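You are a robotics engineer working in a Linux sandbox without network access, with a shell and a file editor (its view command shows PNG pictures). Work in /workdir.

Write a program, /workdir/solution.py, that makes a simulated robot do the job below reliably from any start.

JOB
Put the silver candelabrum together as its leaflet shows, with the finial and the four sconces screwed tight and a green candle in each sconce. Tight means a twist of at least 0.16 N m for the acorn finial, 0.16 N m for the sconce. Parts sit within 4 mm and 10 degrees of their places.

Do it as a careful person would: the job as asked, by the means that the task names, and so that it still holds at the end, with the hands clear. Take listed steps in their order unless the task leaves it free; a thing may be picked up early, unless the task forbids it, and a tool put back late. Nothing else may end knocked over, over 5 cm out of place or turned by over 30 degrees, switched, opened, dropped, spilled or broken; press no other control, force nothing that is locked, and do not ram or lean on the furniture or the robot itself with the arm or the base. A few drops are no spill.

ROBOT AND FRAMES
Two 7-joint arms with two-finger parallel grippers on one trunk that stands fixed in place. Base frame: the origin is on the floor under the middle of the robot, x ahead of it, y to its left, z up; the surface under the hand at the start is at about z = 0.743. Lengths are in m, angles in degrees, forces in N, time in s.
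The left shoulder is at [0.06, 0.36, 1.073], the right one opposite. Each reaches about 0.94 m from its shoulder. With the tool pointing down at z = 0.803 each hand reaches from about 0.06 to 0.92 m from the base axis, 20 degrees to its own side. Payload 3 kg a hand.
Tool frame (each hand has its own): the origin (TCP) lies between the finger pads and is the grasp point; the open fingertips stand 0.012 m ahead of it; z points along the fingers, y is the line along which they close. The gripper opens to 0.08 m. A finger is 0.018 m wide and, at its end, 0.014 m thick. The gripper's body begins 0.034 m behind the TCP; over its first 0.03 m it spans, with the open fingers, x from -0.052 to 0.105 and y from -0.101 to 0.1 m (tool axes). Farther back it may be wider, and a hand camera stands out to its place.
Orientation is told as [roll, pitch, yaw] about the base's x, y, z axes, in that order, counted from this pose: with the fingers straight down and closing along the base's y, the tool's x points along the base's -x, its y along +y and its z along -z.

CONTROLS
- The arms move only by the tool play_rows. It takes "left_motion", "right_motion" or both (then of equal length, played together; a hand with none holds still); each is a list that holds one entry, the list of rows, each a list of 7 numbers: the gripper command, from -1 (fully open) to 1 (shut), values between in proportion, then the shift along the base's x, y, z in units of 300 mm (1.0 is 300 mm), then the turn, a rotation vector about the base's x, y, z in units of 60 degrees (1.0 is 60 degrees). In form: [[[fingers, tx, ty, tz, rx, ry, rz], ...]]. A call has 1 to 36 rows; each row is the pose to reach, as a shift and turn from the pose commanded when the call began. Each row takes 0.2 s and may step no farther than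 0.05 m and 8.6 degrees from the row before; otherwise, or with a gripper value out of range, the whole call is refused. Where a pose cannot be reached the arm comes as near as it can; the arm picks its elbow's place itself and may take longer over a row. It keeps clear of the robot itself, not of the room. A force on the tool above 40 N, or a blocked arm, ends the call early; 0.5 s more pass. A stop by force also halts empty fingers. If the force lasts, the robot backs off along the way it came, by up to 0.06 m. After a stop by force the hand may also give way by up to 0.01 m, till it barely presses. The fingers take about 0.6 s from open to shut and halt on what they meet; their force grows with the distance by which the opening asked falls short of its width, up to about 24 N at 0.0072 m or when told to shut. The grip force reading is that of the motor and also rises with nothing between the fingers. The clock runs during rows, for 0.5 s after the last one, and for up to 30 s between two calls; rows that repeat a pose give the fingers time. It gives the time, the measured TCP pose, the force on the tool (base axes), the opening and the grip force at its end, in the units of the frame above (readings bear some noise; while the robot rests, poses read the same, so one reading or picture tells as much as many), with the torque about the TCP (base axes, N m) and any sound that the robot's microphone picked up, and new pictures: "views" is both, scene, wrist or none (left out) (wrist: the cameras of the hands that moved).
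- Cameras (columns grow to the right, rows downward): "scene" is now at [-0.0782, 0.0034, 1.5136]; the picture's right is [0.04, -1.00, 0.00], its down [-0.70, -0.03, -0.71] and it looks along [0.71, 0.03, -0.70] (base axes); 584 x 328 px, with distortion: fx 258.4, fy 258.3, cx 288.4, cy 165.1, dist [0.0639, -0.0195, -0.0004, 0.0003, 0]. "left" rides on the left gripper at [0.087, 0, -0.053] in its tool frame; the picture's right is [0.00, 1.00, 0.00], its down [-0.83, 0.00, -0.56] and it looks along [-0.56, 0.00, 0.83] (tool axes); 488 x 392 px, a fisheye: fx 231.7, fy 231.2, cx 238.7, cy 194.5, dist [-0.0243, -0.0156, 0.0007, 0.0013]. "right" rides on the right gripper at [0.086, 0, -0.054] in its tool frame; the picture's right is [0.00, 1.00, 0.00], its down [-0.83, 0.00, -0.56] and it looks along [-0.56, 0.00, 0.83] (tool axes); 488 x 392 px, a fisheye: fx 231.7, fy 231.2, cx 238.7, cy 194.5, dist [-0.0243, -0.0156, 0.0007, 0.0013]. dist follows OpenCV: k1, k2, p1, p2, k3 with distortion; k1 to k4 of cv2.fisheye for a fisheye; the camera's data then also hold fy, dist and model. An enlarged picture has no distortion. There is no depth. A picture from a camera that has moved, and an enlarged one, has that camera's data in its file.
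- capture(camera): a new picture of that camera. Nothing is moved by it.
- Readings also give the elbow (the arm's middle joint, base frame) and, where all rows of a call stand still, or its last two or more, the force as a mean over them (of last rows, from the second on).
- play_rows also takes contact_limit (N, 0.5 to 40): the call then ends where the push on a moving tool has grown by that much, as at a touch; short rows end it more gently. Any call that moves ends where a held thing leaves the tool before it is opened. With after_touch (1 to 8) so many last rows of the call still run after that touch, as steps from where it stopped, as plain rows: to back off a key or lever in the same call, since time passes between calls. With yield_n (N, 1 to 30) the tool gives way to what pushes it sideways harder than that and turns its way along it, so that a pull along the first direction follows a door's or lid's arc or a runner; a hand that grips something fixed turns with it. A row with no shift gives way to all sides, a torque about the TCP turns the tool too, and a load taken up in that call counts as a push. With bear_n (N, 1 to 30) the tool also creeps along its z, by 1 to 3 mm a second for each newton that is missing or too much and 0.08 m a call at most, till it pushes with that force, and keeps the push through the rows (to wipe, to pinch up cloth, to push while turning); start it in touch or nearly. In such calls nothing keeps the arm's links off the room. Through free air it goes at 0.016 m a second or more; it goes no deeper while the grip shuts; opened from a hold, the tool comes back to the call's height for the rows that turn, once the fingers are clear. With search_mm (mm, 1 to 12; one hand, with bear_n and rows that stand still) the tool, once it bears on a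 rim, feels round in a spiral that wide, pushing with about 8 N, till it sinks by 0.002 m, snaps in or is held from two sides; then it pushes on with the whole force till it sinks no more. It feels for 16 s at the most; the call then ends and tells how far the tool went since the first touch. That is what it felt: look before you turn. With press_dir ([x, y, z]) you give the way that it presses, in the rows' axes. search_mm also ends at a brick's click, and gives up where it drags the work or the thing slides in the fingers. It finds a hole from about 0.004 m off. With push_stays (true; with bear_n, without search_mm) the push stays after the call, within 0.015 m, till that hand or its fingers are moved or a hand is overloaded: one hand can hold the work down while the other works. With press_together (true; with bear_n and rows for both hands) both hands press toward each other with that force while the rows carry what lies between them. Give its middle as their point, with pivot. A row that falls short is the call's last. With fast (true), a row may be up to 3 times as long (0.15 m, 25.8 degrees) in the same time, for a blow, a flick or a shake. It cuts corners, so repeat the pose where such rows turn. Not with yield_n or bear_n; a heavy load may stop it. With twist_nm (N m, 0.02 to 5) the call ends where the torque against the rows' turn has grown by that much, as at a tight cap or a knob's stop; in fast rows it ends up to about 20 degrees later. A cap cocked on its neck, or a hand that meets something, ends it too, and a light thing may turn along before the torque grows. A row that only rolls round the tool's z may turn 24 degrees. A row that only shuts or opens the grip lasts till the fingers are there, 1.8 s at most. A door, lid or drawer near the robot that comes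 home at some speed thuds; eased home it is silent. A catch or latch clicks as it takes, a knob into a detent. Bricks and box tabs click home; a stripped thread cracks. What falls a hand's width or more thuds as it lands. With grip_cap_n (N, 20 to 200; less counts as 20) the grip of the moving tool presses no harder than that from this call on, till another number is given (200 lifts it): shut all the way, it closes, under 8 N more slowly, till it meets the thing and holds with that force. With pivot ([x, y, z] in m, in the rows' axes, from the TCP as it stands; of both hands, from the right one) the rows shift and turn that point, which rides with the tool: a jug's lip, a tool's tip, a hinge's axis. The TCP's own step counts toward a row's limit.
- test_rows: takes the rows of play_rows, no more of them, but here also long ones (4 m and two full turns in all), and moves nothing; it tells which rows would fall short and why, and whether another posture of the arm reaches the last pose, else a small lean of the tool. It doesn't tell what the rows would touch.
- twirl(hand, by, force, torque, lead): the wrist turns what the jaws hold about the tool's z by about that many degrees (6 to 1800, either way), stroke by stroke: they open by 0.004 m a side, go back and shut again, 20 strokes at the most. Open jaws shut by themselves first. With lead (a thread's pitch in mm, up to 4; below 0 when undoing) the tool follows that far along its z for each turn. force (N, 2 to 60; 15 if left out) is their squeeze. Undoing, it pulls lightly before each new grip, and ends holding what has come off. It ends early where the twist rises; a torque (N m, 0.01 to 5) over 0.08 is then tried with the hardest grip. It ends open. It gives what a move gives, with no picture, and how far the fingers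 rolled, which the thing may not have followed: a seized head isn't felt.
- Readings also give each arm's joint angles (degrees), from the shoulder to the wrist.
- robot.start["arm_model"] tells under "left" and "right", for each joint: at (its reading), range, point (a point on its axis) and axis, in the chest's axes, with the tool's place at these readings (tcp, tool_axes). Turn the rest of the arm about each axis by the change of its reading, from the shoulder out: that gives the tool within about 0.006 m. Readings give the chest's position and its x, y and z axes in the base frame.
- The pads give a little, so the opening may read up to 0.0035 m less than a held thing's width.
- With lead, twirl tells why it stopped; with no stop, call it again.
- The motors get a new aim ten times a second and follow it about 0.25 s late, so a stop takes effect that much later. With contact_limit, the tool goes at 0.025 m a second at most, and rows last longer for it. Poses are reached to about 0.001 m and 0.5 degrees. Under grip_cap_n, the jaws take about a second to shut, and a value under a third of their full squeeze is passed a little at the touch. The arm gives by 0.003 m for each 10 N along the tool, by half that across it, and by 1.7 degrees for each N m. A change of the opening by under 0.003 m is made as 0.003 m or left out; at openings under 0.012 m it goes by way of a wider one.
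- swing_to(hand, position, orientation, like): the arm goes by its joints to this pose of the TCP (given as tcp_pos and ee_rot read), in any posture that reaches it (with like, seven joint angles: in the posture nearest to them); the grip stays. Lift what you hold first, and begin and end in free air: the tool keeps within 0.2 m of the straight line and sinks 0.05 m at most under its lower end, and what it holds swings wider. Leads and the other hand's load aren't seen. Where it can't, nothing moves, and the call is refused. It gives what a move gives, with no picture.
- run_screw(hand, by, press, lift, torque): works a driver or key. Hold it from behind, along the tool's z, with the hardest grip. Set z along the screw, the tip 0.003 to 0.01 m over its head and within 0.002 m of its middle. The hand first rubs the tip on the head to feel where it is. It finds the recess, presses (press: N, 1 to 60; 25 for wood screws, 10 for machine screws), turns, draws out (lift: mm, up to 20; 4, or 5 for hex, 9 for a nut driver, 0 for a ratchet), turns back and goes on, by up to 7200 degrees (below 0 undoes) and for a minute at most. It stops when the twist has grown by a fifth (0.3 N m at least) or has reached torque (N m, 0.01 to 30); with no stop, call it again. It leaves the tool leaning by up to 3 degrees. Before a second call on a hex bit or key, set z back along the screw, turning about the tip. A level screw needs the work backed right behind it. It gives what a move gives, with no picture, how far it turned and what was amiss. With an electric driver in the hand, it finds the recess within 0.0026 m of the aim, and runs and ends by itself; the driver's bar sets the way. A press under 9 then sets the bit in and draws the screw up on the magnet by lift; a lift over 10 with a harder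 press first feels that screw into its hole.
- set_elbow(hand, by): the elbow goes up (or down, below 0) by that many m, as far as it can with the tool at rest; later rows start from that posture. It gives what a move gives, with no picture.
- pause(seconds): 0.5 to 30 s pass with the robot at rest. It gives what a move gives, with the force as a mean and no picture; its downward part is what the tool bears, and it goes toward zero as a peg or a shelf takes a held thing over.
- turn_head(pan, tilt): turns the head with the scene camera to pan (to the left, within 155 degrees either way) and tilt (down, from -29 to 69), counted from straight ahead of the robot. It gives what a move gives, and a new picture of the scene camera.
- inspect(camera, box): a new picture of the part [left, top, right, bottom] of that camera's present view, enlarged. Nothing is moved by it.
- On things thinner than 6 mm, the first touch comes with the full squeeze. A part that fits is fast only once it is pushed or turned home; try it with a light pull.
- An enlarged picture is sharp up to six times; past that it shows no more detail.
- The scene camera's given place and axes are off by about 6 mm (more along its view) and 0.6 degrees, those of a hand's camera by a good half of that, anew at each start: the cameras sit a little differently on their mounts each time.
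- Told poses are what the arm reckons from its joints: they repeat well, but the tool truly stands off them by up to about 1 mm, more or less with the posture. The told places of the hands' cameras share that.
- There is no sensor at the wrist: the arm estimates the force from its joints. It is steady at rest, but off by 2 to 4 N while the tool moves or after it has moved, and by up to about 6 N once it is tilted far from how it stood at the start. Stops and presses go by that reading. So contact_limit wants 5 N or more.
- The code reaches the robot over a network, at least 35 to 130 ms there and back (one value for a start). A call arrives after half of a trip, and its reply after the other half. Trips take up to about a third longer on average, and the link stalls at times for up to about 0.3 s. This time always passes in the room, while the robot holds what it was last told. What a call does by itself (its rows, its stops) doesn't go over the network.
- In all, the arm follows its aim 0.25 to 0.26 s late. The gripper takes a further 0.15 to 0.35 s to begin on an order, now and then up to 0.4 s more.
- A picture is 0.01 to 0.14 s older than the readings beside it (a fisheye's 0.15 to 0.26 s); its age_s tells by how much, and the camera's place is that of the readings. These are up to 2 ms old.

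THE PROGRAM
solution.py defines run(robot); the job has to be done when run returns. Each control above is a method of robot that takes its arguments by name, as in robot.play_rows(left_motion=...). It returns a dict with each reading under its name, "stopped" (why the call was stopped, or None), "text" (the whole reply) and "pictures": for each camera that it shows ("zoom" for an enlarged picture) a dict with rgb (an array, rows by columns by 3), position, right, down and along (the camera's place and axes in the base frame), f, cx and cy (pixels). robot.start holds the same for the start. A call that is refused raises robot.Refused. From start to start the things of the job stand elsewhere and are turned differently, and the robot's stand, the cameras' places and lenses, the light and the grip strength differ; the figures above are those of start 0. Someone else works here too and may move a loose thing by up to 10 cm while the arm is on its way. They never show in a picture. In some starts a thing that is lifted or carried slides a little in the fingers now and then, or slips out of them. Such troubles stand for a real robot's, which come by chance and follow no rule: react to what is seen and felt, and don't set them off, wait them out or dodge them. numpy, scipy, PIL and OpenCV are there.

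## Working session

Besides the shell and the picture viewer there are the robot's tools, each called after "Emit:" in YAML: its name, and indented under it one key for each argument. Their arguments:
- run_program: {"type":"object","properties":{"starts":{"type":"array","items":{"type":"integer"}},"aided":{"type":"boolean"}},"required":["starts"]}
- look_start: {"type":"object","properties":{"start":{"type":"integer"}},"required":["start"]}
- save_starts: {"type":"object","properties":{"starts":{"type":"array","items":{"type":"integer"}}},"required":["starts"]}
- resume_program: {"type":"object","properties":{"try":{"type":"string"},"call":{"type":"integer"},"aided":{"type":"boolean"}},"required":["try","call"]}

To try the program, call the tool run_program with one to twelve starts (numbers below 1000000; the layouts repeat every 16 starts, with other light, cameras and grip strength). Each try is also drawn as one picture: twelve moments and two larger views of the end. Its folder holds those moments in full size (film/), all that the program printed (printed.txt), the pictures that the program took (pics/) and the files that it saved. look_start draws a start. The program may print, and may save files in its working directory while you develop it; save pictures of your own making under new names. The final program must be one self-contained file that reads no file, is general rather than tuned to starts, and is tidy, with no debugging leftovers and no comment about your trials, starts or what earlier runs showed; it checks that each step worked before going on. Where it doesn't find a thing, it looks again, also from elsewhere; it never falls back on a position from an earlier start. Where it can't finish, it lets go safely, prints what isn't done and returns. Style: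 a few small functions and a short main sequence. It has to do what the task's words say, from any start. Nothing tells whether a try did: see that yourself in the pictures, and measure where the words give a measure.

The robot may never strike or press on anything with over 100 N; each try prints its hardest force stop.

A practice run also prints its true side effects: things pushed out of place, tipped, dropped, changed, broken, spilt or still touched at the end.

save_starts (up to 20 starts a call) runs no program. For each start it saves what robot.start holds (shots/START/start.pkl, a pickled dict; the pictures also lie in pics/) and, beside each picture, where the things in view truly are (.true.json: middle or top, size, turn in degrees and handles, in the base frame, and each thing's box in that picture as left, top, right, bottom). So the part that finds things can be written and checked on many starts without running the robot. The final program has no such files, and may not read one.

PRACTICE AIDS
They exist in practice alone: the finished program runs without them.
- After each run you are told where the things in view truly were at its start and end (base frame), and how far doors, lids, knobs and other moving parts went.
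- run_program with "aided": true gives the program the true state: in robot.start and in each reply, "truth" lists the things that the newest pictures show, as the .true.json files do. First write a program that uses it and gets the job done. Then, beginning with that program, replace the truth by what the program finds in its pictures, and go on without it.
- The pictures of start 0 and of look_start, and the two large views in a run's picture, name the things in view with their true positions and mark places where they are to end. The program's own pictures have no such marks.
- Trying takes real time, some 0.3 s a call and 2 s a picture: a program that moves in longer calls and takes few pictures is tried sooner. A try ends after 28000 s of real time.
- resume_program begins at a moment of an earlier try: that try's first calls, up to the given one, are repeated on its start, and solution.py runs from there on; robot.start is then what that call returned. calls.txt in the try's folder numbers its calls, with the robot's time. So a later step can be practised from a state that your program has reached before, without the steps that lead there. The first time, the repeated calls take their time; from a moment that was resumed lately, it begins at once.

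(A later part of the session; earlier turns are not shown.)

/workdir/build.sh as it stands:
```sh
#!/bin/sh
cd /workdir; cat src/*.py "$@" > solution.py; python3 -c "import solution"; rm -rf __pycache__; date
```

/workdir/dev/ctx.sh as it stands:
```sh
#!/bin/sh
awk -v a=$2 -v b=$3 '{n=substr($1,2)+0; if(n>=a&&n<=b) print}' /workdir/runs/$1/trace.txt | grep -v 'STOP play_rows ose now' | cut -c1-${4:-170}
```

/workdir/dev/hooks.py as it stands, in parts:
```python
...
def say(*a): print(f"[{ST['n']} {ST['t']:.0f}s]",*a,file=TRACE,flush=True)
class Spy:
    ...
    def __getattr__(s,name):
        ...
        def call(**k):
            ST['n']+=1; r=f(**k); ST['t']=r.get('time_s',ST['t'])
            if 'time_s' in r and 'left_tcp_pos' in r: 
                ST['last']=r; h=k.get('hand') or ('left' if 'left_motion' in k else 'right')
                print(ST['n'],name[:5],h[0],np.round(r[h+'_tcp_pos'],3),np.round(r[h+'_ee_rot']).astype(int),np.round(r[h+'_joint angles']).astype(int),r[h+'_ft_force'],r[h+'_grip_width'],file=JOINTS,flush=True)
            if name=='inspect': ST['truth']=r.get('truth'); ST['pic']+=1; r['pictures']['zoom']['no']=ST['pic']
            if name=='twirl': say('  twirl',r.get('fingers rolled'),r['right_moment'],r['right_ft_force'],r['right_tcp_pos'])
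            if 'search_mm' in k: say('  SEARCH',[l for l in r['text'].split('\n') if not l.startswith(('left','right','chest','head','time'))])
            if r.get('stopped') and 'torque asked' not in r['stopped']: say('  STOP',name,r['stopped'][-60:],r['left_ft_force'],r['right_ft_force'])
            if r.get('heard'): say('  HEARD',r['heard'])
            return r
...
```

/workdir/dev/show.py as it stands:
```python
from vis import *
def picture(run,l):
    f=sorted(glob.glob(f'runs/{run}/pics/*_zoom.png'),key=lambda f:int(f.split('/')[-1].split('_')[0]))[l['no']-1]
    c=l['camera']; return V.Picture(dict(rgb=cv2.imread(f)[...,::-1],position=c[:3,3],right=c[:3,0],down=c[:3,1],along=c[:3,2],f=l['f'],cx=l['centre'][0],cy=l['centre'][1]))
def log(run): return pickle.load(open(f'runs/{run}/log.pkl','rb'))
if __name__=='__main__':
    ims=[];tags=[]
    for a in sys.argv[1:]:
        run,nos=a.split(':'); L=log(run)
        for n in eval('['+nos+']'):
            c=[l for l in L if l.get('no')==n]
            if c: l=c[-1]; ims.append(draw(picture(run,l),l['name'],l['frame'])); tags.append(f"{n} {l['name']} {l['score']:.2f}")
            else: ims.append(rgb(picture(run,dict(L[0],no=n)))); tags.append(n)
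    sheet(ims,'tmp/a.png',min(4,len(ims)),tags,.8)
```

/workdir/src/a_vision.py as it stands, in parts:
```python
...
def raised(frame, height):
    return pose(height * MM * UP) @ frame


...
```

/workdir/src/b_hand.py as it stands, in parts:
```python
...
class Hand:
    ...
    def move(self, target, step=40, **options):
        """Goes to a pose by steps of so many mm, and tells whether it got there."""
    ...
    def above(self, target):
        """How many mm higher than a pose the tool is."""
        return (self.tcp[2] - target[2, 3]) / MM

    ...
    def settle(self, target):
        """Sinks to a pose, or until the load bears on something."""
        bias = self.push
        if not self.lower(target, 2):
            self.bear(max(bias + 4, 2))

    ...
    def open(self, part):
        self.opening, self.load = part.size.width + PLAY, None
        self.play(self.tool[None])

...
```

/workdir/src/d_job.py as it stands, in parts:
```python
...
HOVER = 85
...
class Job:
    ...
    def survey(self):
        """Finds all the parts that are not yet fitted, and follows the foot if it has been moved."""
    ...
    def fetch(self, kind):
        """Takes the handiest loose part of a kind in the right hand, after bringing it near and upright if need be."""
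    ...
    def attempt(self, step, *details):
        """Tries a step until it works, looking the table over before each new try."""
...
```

View /workdir/runs/030_start118/film.png

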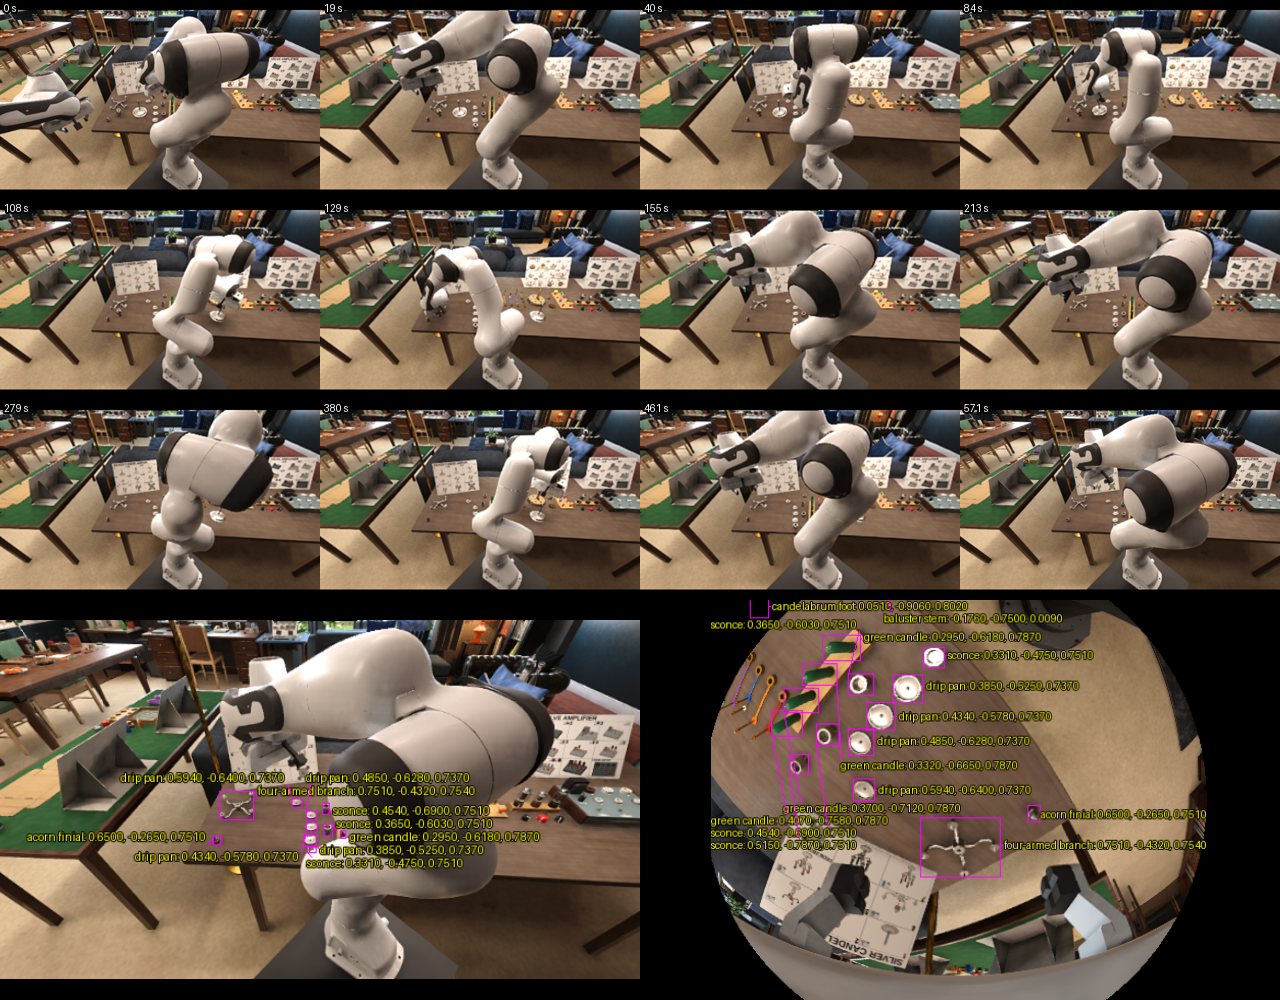

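```bash
cd /workdir && j(){ echo $1; awk -v a=$2 -v b=$3 '$1>=a&&$1<=b' runs/$1/joints.txt | sed 's/\(\[[^]]*\] \[[^]]*\]\) \[[^]]*\]/\1/; s/  */ /g'; }; j 030_start108 148 152; grep -A1 '^ *151\b' runs/030_start108/calls.txt | cut -c1-400; dev/ctx.sh 030_start108 140 151; j 030_start115 150 153; j 030_start115 179 182; j 030_start115 207 211; dev/ctx.sh 030_start115 145 145;  dev/ctx.sh 030_start115 174 174; j 030_start111 175 179;  j 030_start111 305 310; j 030_start113 150 155; j 028_start7 135 139; grep -h 'INSERT finial' runs/028*/trace.txt runs/030*/trace.txt | awk '{print $NF}' | xargs; grep -h 'TIGHT finial' runs/028*[01]/trace.txt | cut -c1-330
```

```text
030_start108
148 play_ r [0.61 0.144 0.754] [ 0 0 44] [-1.2, 0.2, -0.7] 0.0406
149 play_ r [0.611 0.143 0.748] [ 0 0 44] [-2.0, 0.7, -2.7] 0.0406
150 play_ r [0.611 0.143 0.748] [ 0 0 44] [-1.8, 0.5, -2.7] 0.025
151 play_ r [0.614 0.146 0.785] [ 0 -1 44] [-1.4, 1.5, 2.2] 0.0
152 pause r [0.614 0.146 0.785] [ 0 -1 44] [-1.1, 1.6, 1.9] 0.0
151 317.6 s play_rows
152 319.1 s pause
[145 306s]   #24 finial 0.66 d [-0.7  0.9  0. ] 0.0 err [-0.5 -0.1  0.9] tilt 0
[145 306s] PICK right finial [0.611 0.144 0.748] y2 t0
[151 318s]   STOP play_rows  after the stop); the commanded pose is now the measured one [-0.3, -1.9, 1.0] [-1.4, 1.5, 2.2]
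[151 318s] MISHAP the finial has slipped
030_start115
150 play_ l [0.679 0.273 0.757] [ 0 0 -7] [1.0, 1.5, 0.4] 0.0248
151 play_ l [0.678 0.273 0.781] [ 0 0 -7] [1.3, 0.0, -2.5] 0.0248
152 play_ l [0.678 0.273 0.793] [ 0 0 -7] [-0.3, 0.2, -2.3] 0.0
153 pause r [ 0.42 -0.44 1.103] [0 0 0] [-0.7, -0.8, -0.4] 0.0448
030_start115
179 play_ l [0.673 0.263 0.756] [ 0 0 -8] [0.2, 1.4, 0.1] 0.0254
180 play_ l [0.673 0.263 0.781] [ 0 0 -8] [1.1, 0.6, -3.2] 0.0254
181 play_ l [0.673 0.263 0.793] [ 0 0 -8] [1.2, -0.2, -1.1] 0.0
182 pause r [ 0.42 -0.44 1.103] [0 0 0] [1.1, -2.1, 1.1] 0.0799
030_start115
207 play_ l [0.673 0.257 0.756] [ 0 0 -8] [-0.2, -0.6, -0.1] 0.0251
208 play_ l [0.672 0.257 0.782] [ 0 0 -8] [1.6, 0.7, -2.8] 0.0251
209 play_ l [0.672 0.257 0.792] [ 0 0 -8] [0.3, 0.2, -2.9] 0.0251
210 play_ l [0.635 0.157 0.792] [ 0 0 -18] [0.9, 0.9, -2.5] 0.0
211 pause r [ 0.42 -0.44 1.103] [0 0 0] [0.3, -1.1, 0.4] 0.0799
[145 305s]   #24 finial 0.69 d [ 5.5 -0.4 -0.1] 0.0 err [ 5.8 -1.6  1.4] tilt 0
[145 305s] PICK left finial [0.678 0.273 0.756] y1 t0
[174 368s]   #31 finial 0.69 d [ 5.6 -0.5 -0.2] 0.0 err [ 6.3 -0.9  1.3] tilt 0
[174 368s] PICK left finial [0.673 0.263 0.756] y2 t0
030_start111
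175 play_ r [0.562 0.18 0.759] [ 0 0 45] [2.0, 0.2, 0.5] 0.0409
176 play_ r [0.562 0.18 0.759] [ 0 0 45] [2.0, 0.3, 0.5] 0.025
177 play_ r [0.562 0.18 0.784] [ 0 0 45] [2.0, -0.5, 0.1] 0.025
178 play_ r [0.562 0.181 0.854] [ 0 0 45] [1.1, -0.1, 0.5] 0.0
179 pause r [0.562 0.18 0.854] [ 0 0 45] [1.4, 0.4, 0.4] 0.0
030_start111
305 play_ r [0.577 0.16 0.759] [ 0 0 84] [1.7, -1.4, 0.8] 0.0414
306 play_ r [0.577 0.16 0.759] [ 0 0 84] [1.5, -1.5, 0.8] 0.0254
307 play_ r [0.576 0.159 0.784] [ 0 0 84] [1.3, -2.4, 1.1] 0.0254
308 play_ r [0.576 0.159 0.93 ] [ 0 0 84] [3.4, -1.2, 1.5] 0.0254
309 play_ r [ 0.715 -0.316 0.935] [ 0 0 -3] [0.8, -1.0, 1.2] 0.0
310 pause r [ 0.715 -0.316 0.935] [ 0 0 -3] [0.8, 0.9, 1.4] 0.0
030_start113
150 play_ r [0.519 0.271 0.751] [0 0 0] [0.2, -1.4, -1.0] 0.0408
151 play_ r [0.519 0.272 0.75 ] [0 0 0] [1.4, -1.0, -0.9] 0.0256
152 play_ r [0.52 0.272 0.776] [0 0 0] [0.3, -2.1, -1.8] 0.0256
153 play_ r [0.519 0.272 0.862] [0 0 0] [0.3, -1.5, -1.6] 0.0256
154 play_ r [0.574 0.092 0.88 ] [0 0 4] [-0.6, -0.3, -1.4] 0.0
155 pause r [0.574 0.092 0.88 ] [0 0 4] [-0.5, -0.7, -1.0] 0.0
028_start7
135 play_ l [0.727 0.139 0.759] [ 0 0 -15] [1.1, 0.0, -0.2] 0.0244
136 play_ l [0.726 0.139 0.784] [ 0 0 -15] [0.4, 0.5, -1.4] 0.0244
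137 play_ l [0.727 0.139 0.796] [ 0 0 -15] [0.1, -0.3, -0.7] 0.0244
138 play_ l [0.647 0.076 0.796] [ 0 0 -21] [1.5, -1.0, -0.2] 0.0
139 pause r [ 0.419 -0.44 1.102] [0 0 0] [-0.1, 0.8, 1.0] 0.0449
25.4 24.4 24.8 25.5 25.3 25.0 24.6 25.4 24.6 24.5 24.3 24.3 24.4 24.8 24.8 25.5 25.1
[243 482s] TIGHT finial -58 [ 0.1 -0.1 84.6] 0.06/25.4 -0.01/24.5 0.00/25.6 0.05/24.5 -0.11/25.4 -0.06/24.3 0.02/25.4 -0.02/24.3 0.01/25.4 -0.02/25.4 0.03/25.4 0.06/25.4 0.08/25.4 0.13/25.4 0.07/25.3 -0.03/24.6 0.17/24.3 0.23/24.3 0.37/24.3
[208 451s] TIGHT finial -35 [ 0.3 -0.1 84.6] 0.06/24.4 -0.02/25.5 -0.01/24.4 -0.16/25.5 -0.02/24.4 0.04/25.4 0.04/24.3 0.03/25.4 0.14/24.3 0.05/24.3 0.09/24.3 0.13/24.3 0.12/24.3 0.26/24.3 0.31/24.3
[212 452s] TIGHT finial -24 [-0.3  0.4 84.5] 0.02/24.5 0.03/25.5 0.03/24.5 -0.02/25.2 0.05/24.5 -0.03/25.2 -0.09/24.5 -0.04/25.2 0.03/24.1 0.00/24.1 0.09/24.1 0.20/24.1 0.23/24.1
```

```bash
cd /workdir && cat > dev/e11.py <<'EOF'
def _run(robot):
    job=Job(robot); job.survey(); T=job.table; dice=np.random.default_rng(1)
    job.attempt(job.place_foot)
    def cycle(kind):
        T.whim=1.0
        h=job.fetch(kind); w=h.width; say('CYCLE',kind,round(w,1)); p=h.load; t=h.tool
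        for dz in (15,-10,15,-10): h.move(raised(t,dz),5)
        h.settle(p.frame@inv(h.hold)); say('KEPT',kind,round(w,1),round(h.width,1),round(h.above(p.frame@inv(h.hold)),1)); h.open(p); h.move(raised(h.tool,HOVER),20)
    for i in range(12):
        for kind in ('finial','sconce'): job.attempt(cycle,kind)
EOF
sed -i "s/r\['stopped'\]\[-60:\]/r['stopped'][-60:] if 'force' not in r['stopped'] else r['stopped']/" dev/hooks.py
./build.sh dev/hooks.py dev/e11.py; dev/ctx.sh 030_start110 190 225 | grep -v SURVEY| head -8;  grep -B3 -A9 'injected' runs/030_start109/trace.txt | tail -13 | cut -c1-150; python3 dev/show.py 030_start110:$(grep -m4 'finial 0.[0-3]' runs/030_start110/trace.txt | grep -o '#[0-9]*' | tr -d '#' | paste -sd,) 030_start108:$(grep 'finial 0.[0-3]' runs/030_start108/trace.txt | grep -o '#[0-9]*' | tr -d '#' | head -4| paste -sd,)
```

```text
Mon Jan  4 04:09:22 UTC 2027
[207 448s] MISHAP injected
[207 448s] TIGHT finial 699 [-0.8  0.2 -0.9] 0.12/24.4 -0.01/25.5 0.03/24.4 0.01/25.5 0.06/24.4 -0.07/25.2
[223 482s]   #31 finial 0.35 d [-1.4 -0.1  0.4] 0.0 err [-0.4 -0.1  2.1] tilt 0
[429 915s]   SHORT right [ 0.681 -0.556  0.905] [-0.2  0.2  4.9] [ 0.4 -0.  -0.2] [15.5, 34.3, -37.2, 102.8, 25.3, 51.4, -18.1]
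[431 933s]   SEARCH ['the right tool went since the first touch: [0.0095, 0.0022, -0.0054]']
[431 933s] INSERT sconce [ 9.   1.7 -0.6] [-6.8, 1.1, 6.2] w 30.0
[445 967s] MISHAP injected
[445 967s] TIGHT sconce 430 [ 2.6  0.5 -2.4] 0.01/30.0 -0.02/29.4 -0.08/30.0
[458 984s] SURVEY 0.736 [0.735] 16 sc[ 0.731 -0.2  ] sc[ 0.579 -0.202] sc[ 0.637 -0.199] ca[ 0.557 -0.262] ca[ 0.733 -0.299] ca[ 0.673 -0.285] ca[ 0.6
[460 998s]   #66 sconce 0.70 d [-0.3 -0.5 -2. ] 0.0 err [-0.5  0.2 -0.7] tilt 0
[472 1027s]   STOP play_rows ng left the tool; the commanded pose is now the measured one [-1.6, -1.7, -1.7] [1.1, -1.1, -2.5]
[475 1032s] MISHAP the fingers missed the sconce
[475 1032s] TIGHT sconce 1 [ 126.  -701.7 -193.3] -0.01/30.0 0.25/28.9 -0.10/0.0
[476 1033s]   SHORT right [ 0.693 -0.561  0.951] [0.8 6.9 1.3] [-0.  -0.1  0.1] [-28.1, 27.2, 12.7, 99.3, -7.2, 54.3, -107.9]
[486 1046s] SURVEY 0.736 [0.735] 16 sc[ 0.731 -0.2  ] sc[ 0.637 -0.199] sc[ 0.579 -0.202] ca[ 0.733 -0.299] ca[ 0.556 -0.262] ca[ 0.675 -0.287] ca[ 0.
[488 1058s]   #71 sconce 0.08 d [ 1.2 -3.7 -1.1] 0.0 err [ 59.8 101.5   0. ] tilt 0
```

View /workdir/tmp/a.png

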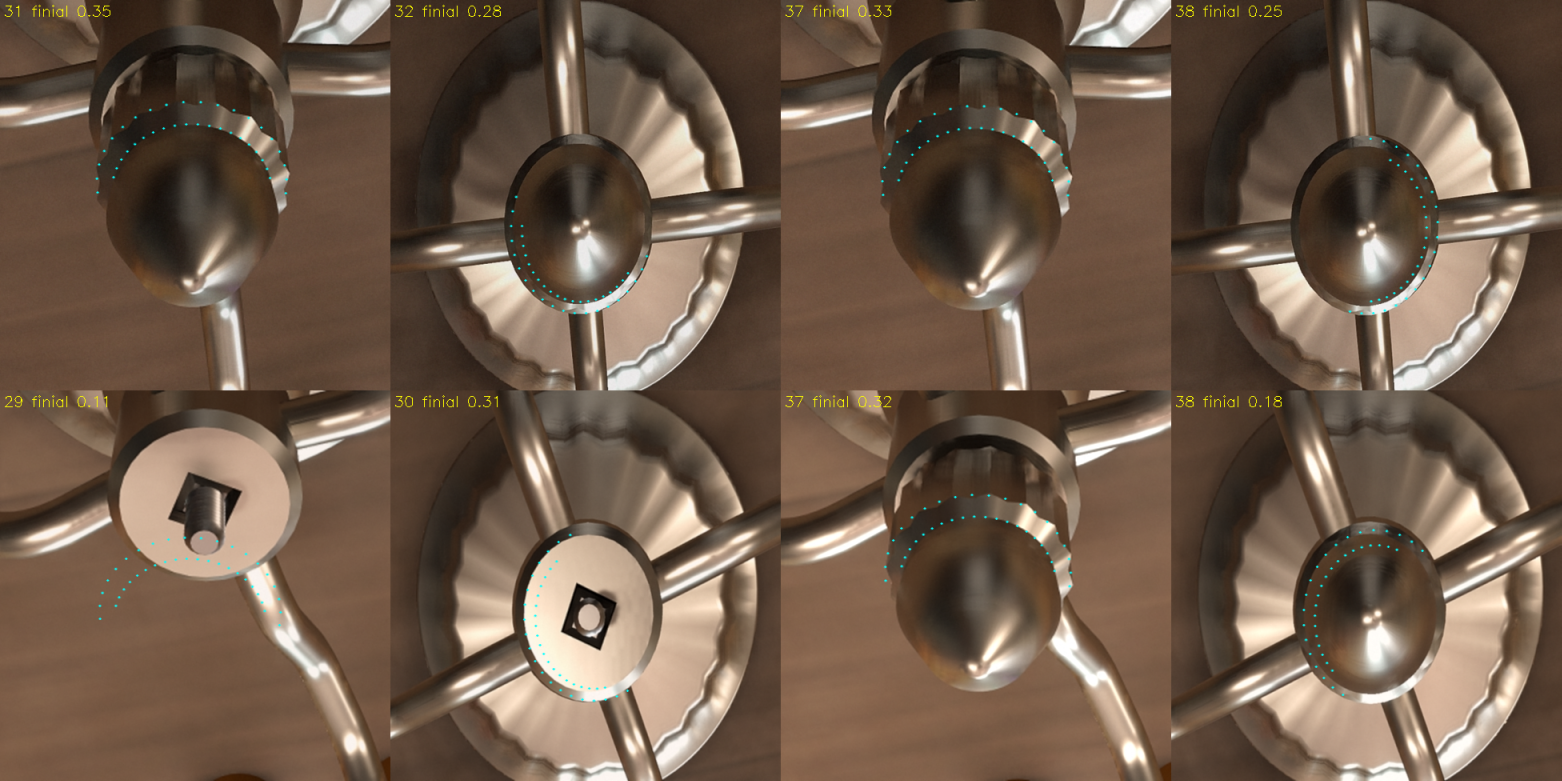

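Emit:
run_program:
  starts: [3,8,115,108]
  aided: true

```text
start 3: the program ran to its end; ended at 994 s after 524 calls; force stops 0; side effects: none; picture: runs/031_start3/film.png
truly, at the start (base frame, m): candelabrum foot middle [0.764, 0.022, 0.815], turned -86.0 degrees; baluster stem middle [0.661, 0.17, 0.779], turned -93.0 degrees; four-armed branch middle [0.846, 0.205, 0.766], turned -85.0 degrees; drip pan middle [0.633, -0.084, 0.749], turned -96.0 degrees; green candle middle [0.638, -0.239, 0.799], turned -97.0 degrees; drip pan middle [0.705, -0.1, 0.749], turned -94.0 degrees; green candle middle [0.698, -0.247, 0.799], turned -97.0 degrees; drip pan middle [0.784, -0.097, 0.749], turned -122.0 degrees; green candle middle [0.757, -0.255, 0.799], turned -97.0 degrees; drip pan middle [0.877, -0.082, 0.749], turned -106.0 degrees; green candle middle [0.817, -0.263, 0.799], turned -97.0 degrees; acorn finial middle [0.678, 0.274, 0.763], turned -108.0 degrees; sconce middle [0.558, -0.115, 0.763], turned -73.0 degrees; sconce middle [0.66, -0.158, 0.763], turned -68.0 degrees; sconce middle [0.772, -0.178, 0.763], turned -89.0 degrees; sconce middle [0.875, -0.182, 0.763], turned -94.0 degrees
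truly, at the end (base frame, m): candelabrum foot middle [0.596, -0.523, 0.815], turned -106.0 degrees; baluster stem middle [0.661, 0.17, 0.779], turned -93.0 degrees; four-armed branch middle [0.846, 0.205, 0.766], turned -85.0 degrees; drip pan middle [0.633, -0.084, 0.749], turned -96.0 degrees; green candle middle [0.638, -0.239, 0.799], turned -97.0 degrees; drip pan middle [0.705, -0.1, 0.749], turned -94.0 degrees; green candle middle [0.698, -0.247, 0.799], turned -97.0 degrees; drip pan middle [0.784, -0.097, 0.749], turned -122.0 degrees; green candle middle [0.757, -0.255, 0.799], turned -97.0 degrees; drip pan middle [0.877, -0.082, 0.749], turned -106.0 degrees; green candle middle [0.817, -0.263, 0.799], turned -97.0 degrees; acorn finial middle [0.593, 0.091, 0.763], turned -133.0 degrees; sconce middle [0.557, -0.116, 0.763], turned -75.0 degrees; sconce middle [0.66, -0.158, 0.763], turned -68.0 degrees; sconce middle [0.772, -0.178, 0.763], turned -89.0 degrees; sconce middle [0.875, -0.182, 0.763], turned -94.0 degrees

start 8: the program ran to its end; ended at 1073 s after 541 calls; force stops 0; side effects: none; picture: runs/031_start8/film.png
truly, at the start (base frame, m): candelabrum foot middle [0.795, 0.034, 0.808], turned -123.0 degrees; baluster stem middle [0.693, 0.169, 0.773], turned -109.0 degrees; four-armed branch middle [0.828, 0.243, 0.76], turned -86.0 degrees; drip pan middle [0.638, -0.002, 0.743], turned -95.0 degrees; green candle middle [0.583, -0.227, 0.793], turned -102.0 degrees; drip pan middle [0.715, -0.098, 0.743], turned -89.0 degrees; green candle middle [0.642, -0.239, 0.793], turned -102.0 degrees; drip pan middle [0.792, -0.093, 0.743], turned -94.0 degrees; green candle middle [0.701, -0.252, 0.793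], turned -102.0 degrees; drip pan middle [0.857, -0.097, 0.743], turned -95.0 degrees; green candle middle [0.759, -0.265, 0.793], turned -102.0 degrees; acorn finial middle [0.637, 0.193, 0.757], turned -126.0 degrees; sconce middle [0.643, -0.149, 0.757], turned -77.0 degrees; sconce middle [0.705, -0.169, 0.757], turned -82.0 degrees; sconce middle [0.776, -0.163, 0.757], turned -95.0 degrees; sconce middle [0.839, -0.159, 0.757], turned -64.0 degrees
truly, at the end (base frame, m): candelabrum foot middle [0.611, -0.498, 0.808], turned -157.0 degrees; baluster stem middle [0.693, 0.169, 0.773], turned -109.0 degrees; four-armed branch middle [0.828, 0.243, 0.76], turned -86.0 degrees; drip pan middle [0.638, -0.002, 0.743], turned -95.0 degrees; green candle middle [0.583, -0.227, 0.793], turned -102.0 degrees; drip pan middle [0.715, -0.098, 0.743], turned -89.0 degrees; green candle middle [0.642, -0.239, 0.793], turned -102.0 degrees; drip pan middle [0.792, -0.093, 0.743], turned -94.0 degrees; green candle middle [0.701, -0.252, 0.793], turned -102.0 degrees; drip pan middle [0.857, -0.097, 0.743], turned -95.0 degrees; green candle middle [0.759, -0.265, 0.793], turned -102.0 degrees; acorn finial middle [0.595, 0.15, 0.757], turned -94.0 degrees; sconce middle [0.642, -0.152, 0.757], turned -68.0 degrees; sconce middle [0.705, -0.169, 0.757], turned -82.0 degrees; sconce middle [0.758, -0.21, 0.757], turned -93.0 degrees; sconce middle [0.839, -0.159, 0.757], turned -64.0 degrees
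Setback: the fingers missed the sconce

start 115: the program ran to its end; ended at 1152 s after 576 calls; force stops 1, the hardest at 75 N; side effects: none; picture: runs/031_start115/film.png
truly, at the start (base frame, m): candelabrum foot middle [0.764, 0.022, 0.812], turned -86.0 degrees; baluster stem middle [0.661, 0.17, 0.776], turned -93.0 degrees; four-armed branch middle [0.846, 0.205, 0.763], turned -85.0 degrees; drip pan middle [0.633, -0.084, 0.746], turned -96.0 degrees; green candle middle [0.638, -0.239, 0.796], turned -97.0 degrees; drip pan middle [0.705, -0.1, 0.746], turned -94.0 degrees; green candle middle [0.698, -0.247, 0.796], turned -97.0 degrees; drip pan middle [0.784, -0.097, 0.746], turned -122.0 degrees; green candle middle [0.757, -0.255, 0.796], turned -97.0 degrees; drip pan middle [0.877, -0.082, 0.746], turned -106.0 degrees; green candle middle [0.817, -0.263, 0.796], turned -97.0 degrees; acorn finial middle [0.678, 0.274, 0.76], turned -108.0 degrees; sconce middle [0.558, -0.115, 0.76], turned -73.0 degrees; sconce middle [0.66, -0.158, 0.76], turned -68.0 degrees; sconce middle [0.772, -0.178, 0.76], turned -89.0 degrees; sconce middle [0.875, -0.182, 0.76], turned -94.0 degrees
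truly, at the end (base frame, m): candelabrum foot middle [0.604, -0.515, 0.812], turned -107.0 degrees; baluster stem middle [0.661, 0.17, 0.776], turned -93.0 degrees; four-armed branch middle [0.846, 0.205, 0.763], turned -85.0 degrees; drip pan middle [0.633, -0.084, 0.746], turned -96.0 degrees; green candle middle [0.638, -0.239, 0.796], turned -97.0 degrees; drip pan middle [0.705, -0.1, 0.746], turned -94.0 degrees; green candle middle [0.698, -0.247, 0.796], turned -97.0 degrees; drip pan middle [0.784, -0.097, 0.746], turned -122.0 degrees; green candle middle [0.757, -0.255, 0.796], turned -97.0 degrees; drip pan middle [0.877, -0.082, 0.746], turned -106.0 degrees; green candle middle [0.817, -0.263, 0.796], turned -97.0 degrees; acorn finial middle [0.625, 0.075, 0.76], turned -107.0 degrees; sconce middle [0.558, -0.119, 0.76], turned -65.0 degrees; sconce middle [0.66, -0.158, 0.76], turned -68.0 degrees; sconce middle [0.772, -0.178, 0.76], turned -89.0 degrees; sconce middle [0.875, -0.182, 0.76], turned -94.0 degrees
Setback: the finial has slipped
Setback: the finial has slipped
Setback: the sconce has slipped

start 108: the program ran to its end; ended at 1273 s after 626 calls; force stops 1, the hardest at 60 N; side effects: none; picture: runs/031_start108/film.png
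truly, at the start (base frame, m): candelabrum foot middle [0.71, 0.021, 0.805], turned -86.0 degrees; baluster stem middle [0.611, 0.109, 0.769], turned -92.0 degrees; four-armed branch middle [0.835, 0.197, 0.757], turned -91.0 degrees; drip pan middle [0.59, -0.05, 0.739], turned -84.0 degrees; green candle middle [0.668, -0.223, 0.789], turned -95.0 degrees; drip pan middle [0.831, -0.015, 0.739], turned -65.0 degrees; green candle middle [0.727, -0.229, 0.789], turned -95.0 degrees; drip pan middle [0.712, -0.102, 0.739], turned -94.0 degrees; green candle middle [0.787, -0.234, 0.789], turned -95.0 degrees; drip pan middle [0.899, -0.112, 0.739], turned -95.0 degrees; green candle middle [0.847, -0.24, 0.789], turned -95.0 degrees; acorn finial middle [0.672, 0.16, 0.753], turned -57.0 degrees; sconce middle [0.567, -0.166, 0.753], turned -72.0 degrees; sconce middle [0.634, -0.154, 0.753], turned -75.0 degrees; sconce middle [0.701, -0.165, 0.753], turned -101.0 degrees; sconce middle [0.827, -0.155, 0.753], turned -114.0 degrees
truly, at the end (base frame, m): candelabrum foot middle [0.611, -0.499, 0.805], turned -133.0 degrees; baluster stem middle [0.611, 0.109, 0.769], turned -92.0 degrees; four-armed branch middle [0.835, 0.197, 0.757], turned -91.0 degrees; drip pan middle [0.59, -0.05, 0.739], turned -84.0 degrees; green candle middle [0.668, -0.223, 0.789], turned -95.0 degrees; drip pan middle [0.831, -0.015, 0.739], turned -65.0 degrees; green candle middle [0.727, -0.229, 0.789], turned -95.0 degrees; drip pan middle [0.712, -0.102, 0.739], turned -94.0 degrees; green candle middle [0.787, -0.234, 0.789], turned -95.0 degrees; drip pan middle [0.899, -0.112, 0.739], turned -95.0 degrees; green candle middle [0.847, -0.24, 0.789], turned -95.0 degrees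; acorn finial middle [0.691, 0.032, 0.753], turned -69.0 degrees; sconce middle [0.567, -0.161, 0.753], turned -92.0 degrees; sconce middle [0.634, -0.154, 0.753], turned -75.0 degrees; sconce middle [0.701, -0.165, 0.753], turned -101.0 degrees; sconce middle [0.827, -0.155, 0.753], turned -114.0 degrees
Setback: the finial has slipped
Setback: the finial has slipped
Setback: the finial has slipped
Setback: the sconce has slipped
```

```bash
cd /workdir && for r in runs/031*; do echo $r; grep 'CYCLE\|KEPT\|MISHAP\|PICK left' $r/trace.txt | awk '/PICK/{printf " L"} /CYCLE/{printf " %s%s",substr($4,1,1),$5} /KEPT/{if($7>1||$7<-1)printf "(%s)",$7} /MISHAP/{printf " [X%s %s]",$1,$5}'; echo; grep 'STOP.*force' $r/trace.txt | cut -c1-330; done; j(){ echo $1; awk -v a=$2 -v b=$3 '$1>=a&&$1<=b' runs/$1/joints.txt | sed 's/\(\[[^]]*\] \[[^]]*\]\) \[[^]]*\]/\1/; s/  */ /g'; }; for r in 031_start115 031_start108; do for n in $(grep 'has slipped' runs/$r/trace.txt | sed 's/^\[\([0-9]*\).*/\1/'); do j $r $((n-2)) $n; done; done
```

```text
runs/031_start108
 L [X[56 finial] L f25.0 s28.8 f25.3 s30.1 f25.3 s28.8 f24.3 s30.1 f25.0 s30.1 f24.3 [X[304 finial] [X[326 finial] f25.0 s29.8 f25.0 [X[405 sconce] s29.4 f25.3 s28.8 f25.3 s29.4 f25.0 s29.4 f25.0 s29.1 f25.0(9.0) s29.8
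[61 136s]   STOP play_rows stopped in row 7 (left hand): the force on the tool changed by as much as was asked; the commanded pose now lies on the row's line, as far along as the tool got [-1.5, 0.0, -0.2] [-2.4, 0.4, -2.1]
[326 667s]   STOP play_rows stopped in row 6 (right hand): the force on the tool passed its limit at 60 N (the readings are from after the stop); the commanded pose is now the measured one [-0.8, -1.6, 1.1] [-1.9, 2.0, 2.5]
[604 1232s]   STOP play_rows stopped in row 7 (right hand): the force on the tool changed by as much as was asked; the commanded pose now lies on the row's line, as far along as the tool got [0.0, 0.9, 0.8] [0.2, 1.0, 1.0]
runs/031_start115
 L [X[59 finial] L [X[87 finial] f25.4 s30.0 f24.3 s30.0 f25.1 s29.7 f24.3 s29.4 f25.4 s30.2 f25.1 s30.2 f25.4 s29.7 f24.8 s29.7 f25.1 s28.9 f25.1 s28.6 f25.4 [X[508 sconce] s30.2 f25.4 s30.0
[59 128s]   STOP play_rows stopped in row 6 (left hand): the force on the tool passed its limit at 75 N (the readings are from after the stop); the commanded pose is now the measured one [-1.1, 1.5, 4.0] [-0.2, -0.4, 2.0]
runs/031_start3
 L f25.6 s29.7 f25.3 s29.5 f24.9 s30.0 f24.9 s29.8 f25.6 s29.5 f24.6 s30.2 f24.8 s29.4 f25.3 s30.0 f24.9 s30.2 f24.5 s30.0 f25.5 s30.2 f24.5 s30.0
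runs/031_start8
 f25.2 s29.7 f25.2 [X[133 fingers] s30.0 f25.2 s30.0 f24.6 s29.7 f24.6 s29.7 f24.6 s29.7 f25.2 s29.4 f24.9 s29.4 f24.9 s29.1 f25.5 s28.8 f25.2 s28.8 f24.6 s28.8
031_start115
57 play_ l [0.678 0.273 0.756] [ 0 0 45] [0.9, 1.3, 0.5] 0.041
58 play_ l [0.678 0.273 0.755] [ 0 0 45] [1.1, 1.0, 0.4] 0.0251
59 play_ l [0.681 0.274 0.791] [ 0 0 45] [-1.1, 1.5, 4.0] 0.0
031_start115
85 play_ l [0.679 0.272 0.78 ] [ 0 0 -53] [-0.4, 0.3, -2.5] 0.0251
86 play_ l [0.679 0.272 0.867] [ 0 0 -53] [0.8, -0.2, -2.7] 0.0251
87 play_ l [0.62 0.059 0.866] [ 0 0 -74] [1.6, 0.1, -0.9] 0.0
031_start115
506 play_ r [ 0.557 -0.118 0.77 ] [ 0 0 -30] [-0.4, -0.9, 0.7] 0.0464
507 play_ r [ 0.558 -0.118 0.77 ] [ 0 0 -30] [-0.7, -1.6, -0.4] 0.0294
508 play_ r [ 0.558 -0.118 0.795] [ 0 0 -30] [0.8, -0.4, 0.5] 0.0
031_start108
54 play_ l [0.673 0.16 0.749] [0 0 0] [-1.5, -0.9, -0.5] 0.041
55 play_ l [0.673 0.16 0.749] [0 0 0] [-1.5, -0.8, -0.4] 0.0253
56 play_ l [0.674 0.16 0.774] [0 0 0] [-2.8, -1.0, -1.0] 0.0208
031_start108
302 play_ r [0.682 0.032 0.749] [ 0 0 -5] [0.7, 1.2, 1.7] 0.0243
303 play_ r [0.682 0.032 0.774] [ 0 0 -5] [0.1, 1.2, -2.5] 0.0243
304 play_ r [0.682 0.032 0.787] [ 0 0 -5] [1.5, 0.1, -1.9] 0.0
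031_start108
324 play_ r [0.681 0.031 0.749] [0 0 0] [0.2, 3.1, -1.5] 0.0406
325 play_ r [0.681 0.031 0.749] [0 0 0] [0.4, 2.9, -1.5] 0.0243
326 play_ r [0.684 0.033 0.786] [ 0 -1 0] [-1.9, 2.0, 2.5] 0.0
031_start108
403 play_ r [ 0.567 -0.169 0.763] [ 0 0 -15] [-1.0, 2.2, -0.7] 0.0458
404 play_ r [ 0.567 -0.169 0.763] [ 0 0 -15] [-0.7, 2.3, -1.2] 0.0301
405 play_ r [ 0.567 -0.169 0.788] [ 0 0 -15] [-1.3, 3.3, -1.3] 0.0
```

```bash
cd /workdir && dev/ctx.sh 030_start111 176 420 900 | sed 's/SURVEY.* \(L\?fi\[[^]]*\]\).*/SURVEY \1/; s/^\[\([0-9]*\) [0-9]*s\] */\1 /; s/  */ /g' | grep -v 'err \[-\?[0-9]\{3\}\|err \[ \?-\?[0-9.]* -\?[0-9]\{3\}' | cut -c1-120; dev/ctx.sh 030_start118 51 60; grep -h 'finial 0\.[0-9]* d' runs/030*/trace.txt runs/028*/trace.txt | awk '{print $5}' | sort -n | uniq -c | awk '{printf "%s:%s ",$2,$1}'; grep -B4 -m1 'finial is not seen' runs/030_start113/trace.txt runs/030_start114/trace.txt -h | cut -c1-120
```

```text
178 STOP play_rows ng left the tool; the commanded pose is now the measured one [0.8, -0.4, 0.5] [1.1, -0.1, 0.5]
178 MISHAP the finial has slipped
193 SURVEY Lfi[0.576 0.17 ]
201 #36 lying finial 0.65 d [-0. -0.3 0. ] 1.8 err [2.1 1.2 2.1] tilt 90
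201 PICK right finial [0.585 0.16 0.759] y-92 t0
209 SPOT [0.565 0.194 0.758]
224 #37 lying finial 0.61 d [1.8 1.1 0. ] 4.7 err [0.9 1.1 2.1] tilt 90
224 PICK right finial [0.576 0.185 0.762] y87 t26
233 SPOT [ 0.58 -0.018 0.746]
235 STOP play_rows ng left the tool; the commanded pose is now the measured one [1.1, -0.2, 1.2] [1.6, -0.2, 3.4]
235 MISHAP the finial has slipped
247 SURVEY Lfi[0.605 0.007]
257 #44 lying finial 0.60 d [0.7 0.1 0. ] 1.8 err [2.1 0.5 2.1] tilt 90
257 PICK right finial [0.617 0.001 0.759] y-61 t0
265 SPOT [0.55 0.129 0.758]
280 #45 lying finial 0.62 d [-1. 1.2 0. ] 3.0 err [0.2 1.3 2.1] tilt 90
280 PICK right finial [0.562 0.134 0.762] y152 t26
288 SPOT [0.578 0.16 0.746]
301 #46 finial 0.68 d [-1.3 -0.1 0. ] 0.0 err [-0.4 0.8 1.5] tilt 0
301 PICK right finial [0.577 0.16 0.759] y39 t0
309 STOP play_rows ng left the tool; the commanded pose is now the measured one [0.0, -1.3, 1.7] [0.8, -1.0, 1.2]
309 HEARD thud
309 MISHAP the finial has slipped
323 SURVEY Lfi[ 0.71 -0.269]
332 #53 candle 0.75 d [ 0.8 -0.1 0. ] 0.0 err [0.2 0.6 1.5] tilt 0
332 PICK right candle [ 0.691 -0.139 0.827] y138 t0
338 SPOT [ 0.572 -0.024 0.746]
351 #54 lying finial 0.60 d [-2.1 -0.9 0. ] 3.1 err [2.1 1. 2.1] tilt 90
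351 PICK right finial [ 0.709 -0.257 0.759] y-102 t0
359 SPOT [ 0.726 -0.671 0.758]
372 #55 lying finial 0.62 d [1. 1.3 0. ] 0.5 err [0.8 2.3 2.1] tilt 90
372 PICK right finial [ 0.715 -0.664 0.762] y0 t26
376 SHORT right [ 0.715 -0.664 0.768] [ 0.6 -1.9 3.5] [ 0.1 -0.6 0.1] [-18.3, 50.4, -4.5, 100.1, 24.0, 3.4, -18.9]
376 MISHAP the hand met something over the finial
377 SHORT right [ 0.715 -0.666 0.916] [-1.2 2.1 -3.5] [-0. 0.3 -0.1] [-11.8, 33.2, -12.8, 106.5, 20.0, 15.5, -14.1]
386 SURVEY Lfi[ 0.728 -0.669]
394 #62 lying finial 0.63 d [-1.2 -0.6 0. ] 0.4 err [0.8 2.1 2.1] tilt 90
394 PICK right finial [ 0.715 -0.664 0.762] y-0 t26
400 SHORT right [ 0.715 -0.664 0.762] [ 1.2 -0.4 3. ] [-0. 0. -0.1] [-19.4, 51.0, -3.7, 99.8, 18.8, 3.5, -14.5]
400 MISHAP the hand met something over the finial
401 SHORT right [ 0.716 -0.665 0.916] [-1.3 1.3 -3.4] [0.2 0. 0.4] [-13.8, 32.9, -10.9, 106.5, 15.7, 15.6, -10.2]
410 SURVEY Lfi[ 0.728 -0.669]
418 #69 lying finial 0.63 d [-0.9 -0.6 0. ] 0.4 err [0.9 2.2 2.1] tilt 90
418 PICK right finial [ 0.715 -0.664 0.762] y-0 t26
[51 120s]   #15 stem 0.87 d [ 0.5 -0.   0. ] 0.0 err [-0.6  0.1  1.3] tilt 0
[51 120s] PICK right stem [ 0.632 -0.36   0.777] y-0 t0
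[60 141s]   STOP play_rows ng left the tool; the commanded pose is now the measured one [0.5, -1.0, 0.0] [2.2, 2.8, 1.9]
[60 141s]   HEARD thud, thud
[60 141s] MISHAP the stem has slipped
finial:8 0.03:1 0.04:2 0.05:2 0.08:2 0.09:2 0.10:3 0.11:4 0.15:1 0.16:1 0.17:2 0.18:9 0.19:2 0.20:5 0.21:3 0.22:2 0.23:1 0.24:5 0.25:9 0.26:5 0.27:2 0.28:2 0.29:3 0.30:3 0.31:4 0.32:10 0.33:6 0.34:8 0.35:4 0.36:2 0.39:3 0.40:2 0.51:1 0.60:1 0.61:4 0.62:3 0.63:8 0.64:6 0.65:2 0.66:3 0.67:2 0.68:5 0.69:5 [113 249s] INSERT branch [-0.2  0.3  0.3] [0.4, -0.8, -3.3] w 28.8
[117 255s]   #22 branch 0.76 d [-0.2  0.3 -0.3] 0.2 err [-0.4  0.1 -0.1] tilt 0
[122 265s]   #23 finial 0.04 d [-7.2 -9.3  6.9] 0.0 err [45.6 39.5  7. ] tilt 0
[127 274s]   #24 finial 0.05 d [ 9.3 -7.1  1.2] 0.0 err [62.  41.7  1.4] tilt 0
[127 274s] MISHAP the finial is not seen where it is expected
--
[168 348s]   SHORT right [0.631 0.252 0.917] [-23.1 -24.8   0. ] [ 0.  -0.2  0.1] [41.6, 66.1, 14.1, 37.3, -13.2, 77.4, 
[169 349s]   SHORT right [0.631 0.252 0.917] [-24.  -25.9   0. ] [ 0.  -0.2  0.1] [41.3, 64.9, 14.3, 39.5, -13.2, 76.5, 
[170 354s]   SHORT right [0.631 0.252 0.845] [-22.4 -24.3   0.3] [-0.1  0.1  0.1] [42.0, 72.3, 13.5, 36.3, -13.4, 72.5, 
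[171 354s]   #26 finial 0.04 d [ 2.7 -9.3  0. ] 0.0 err [ 15.6 -88.1  -0. ] tilt 0
[171 354s] MISHAP the finial is not seen where it is expected
```

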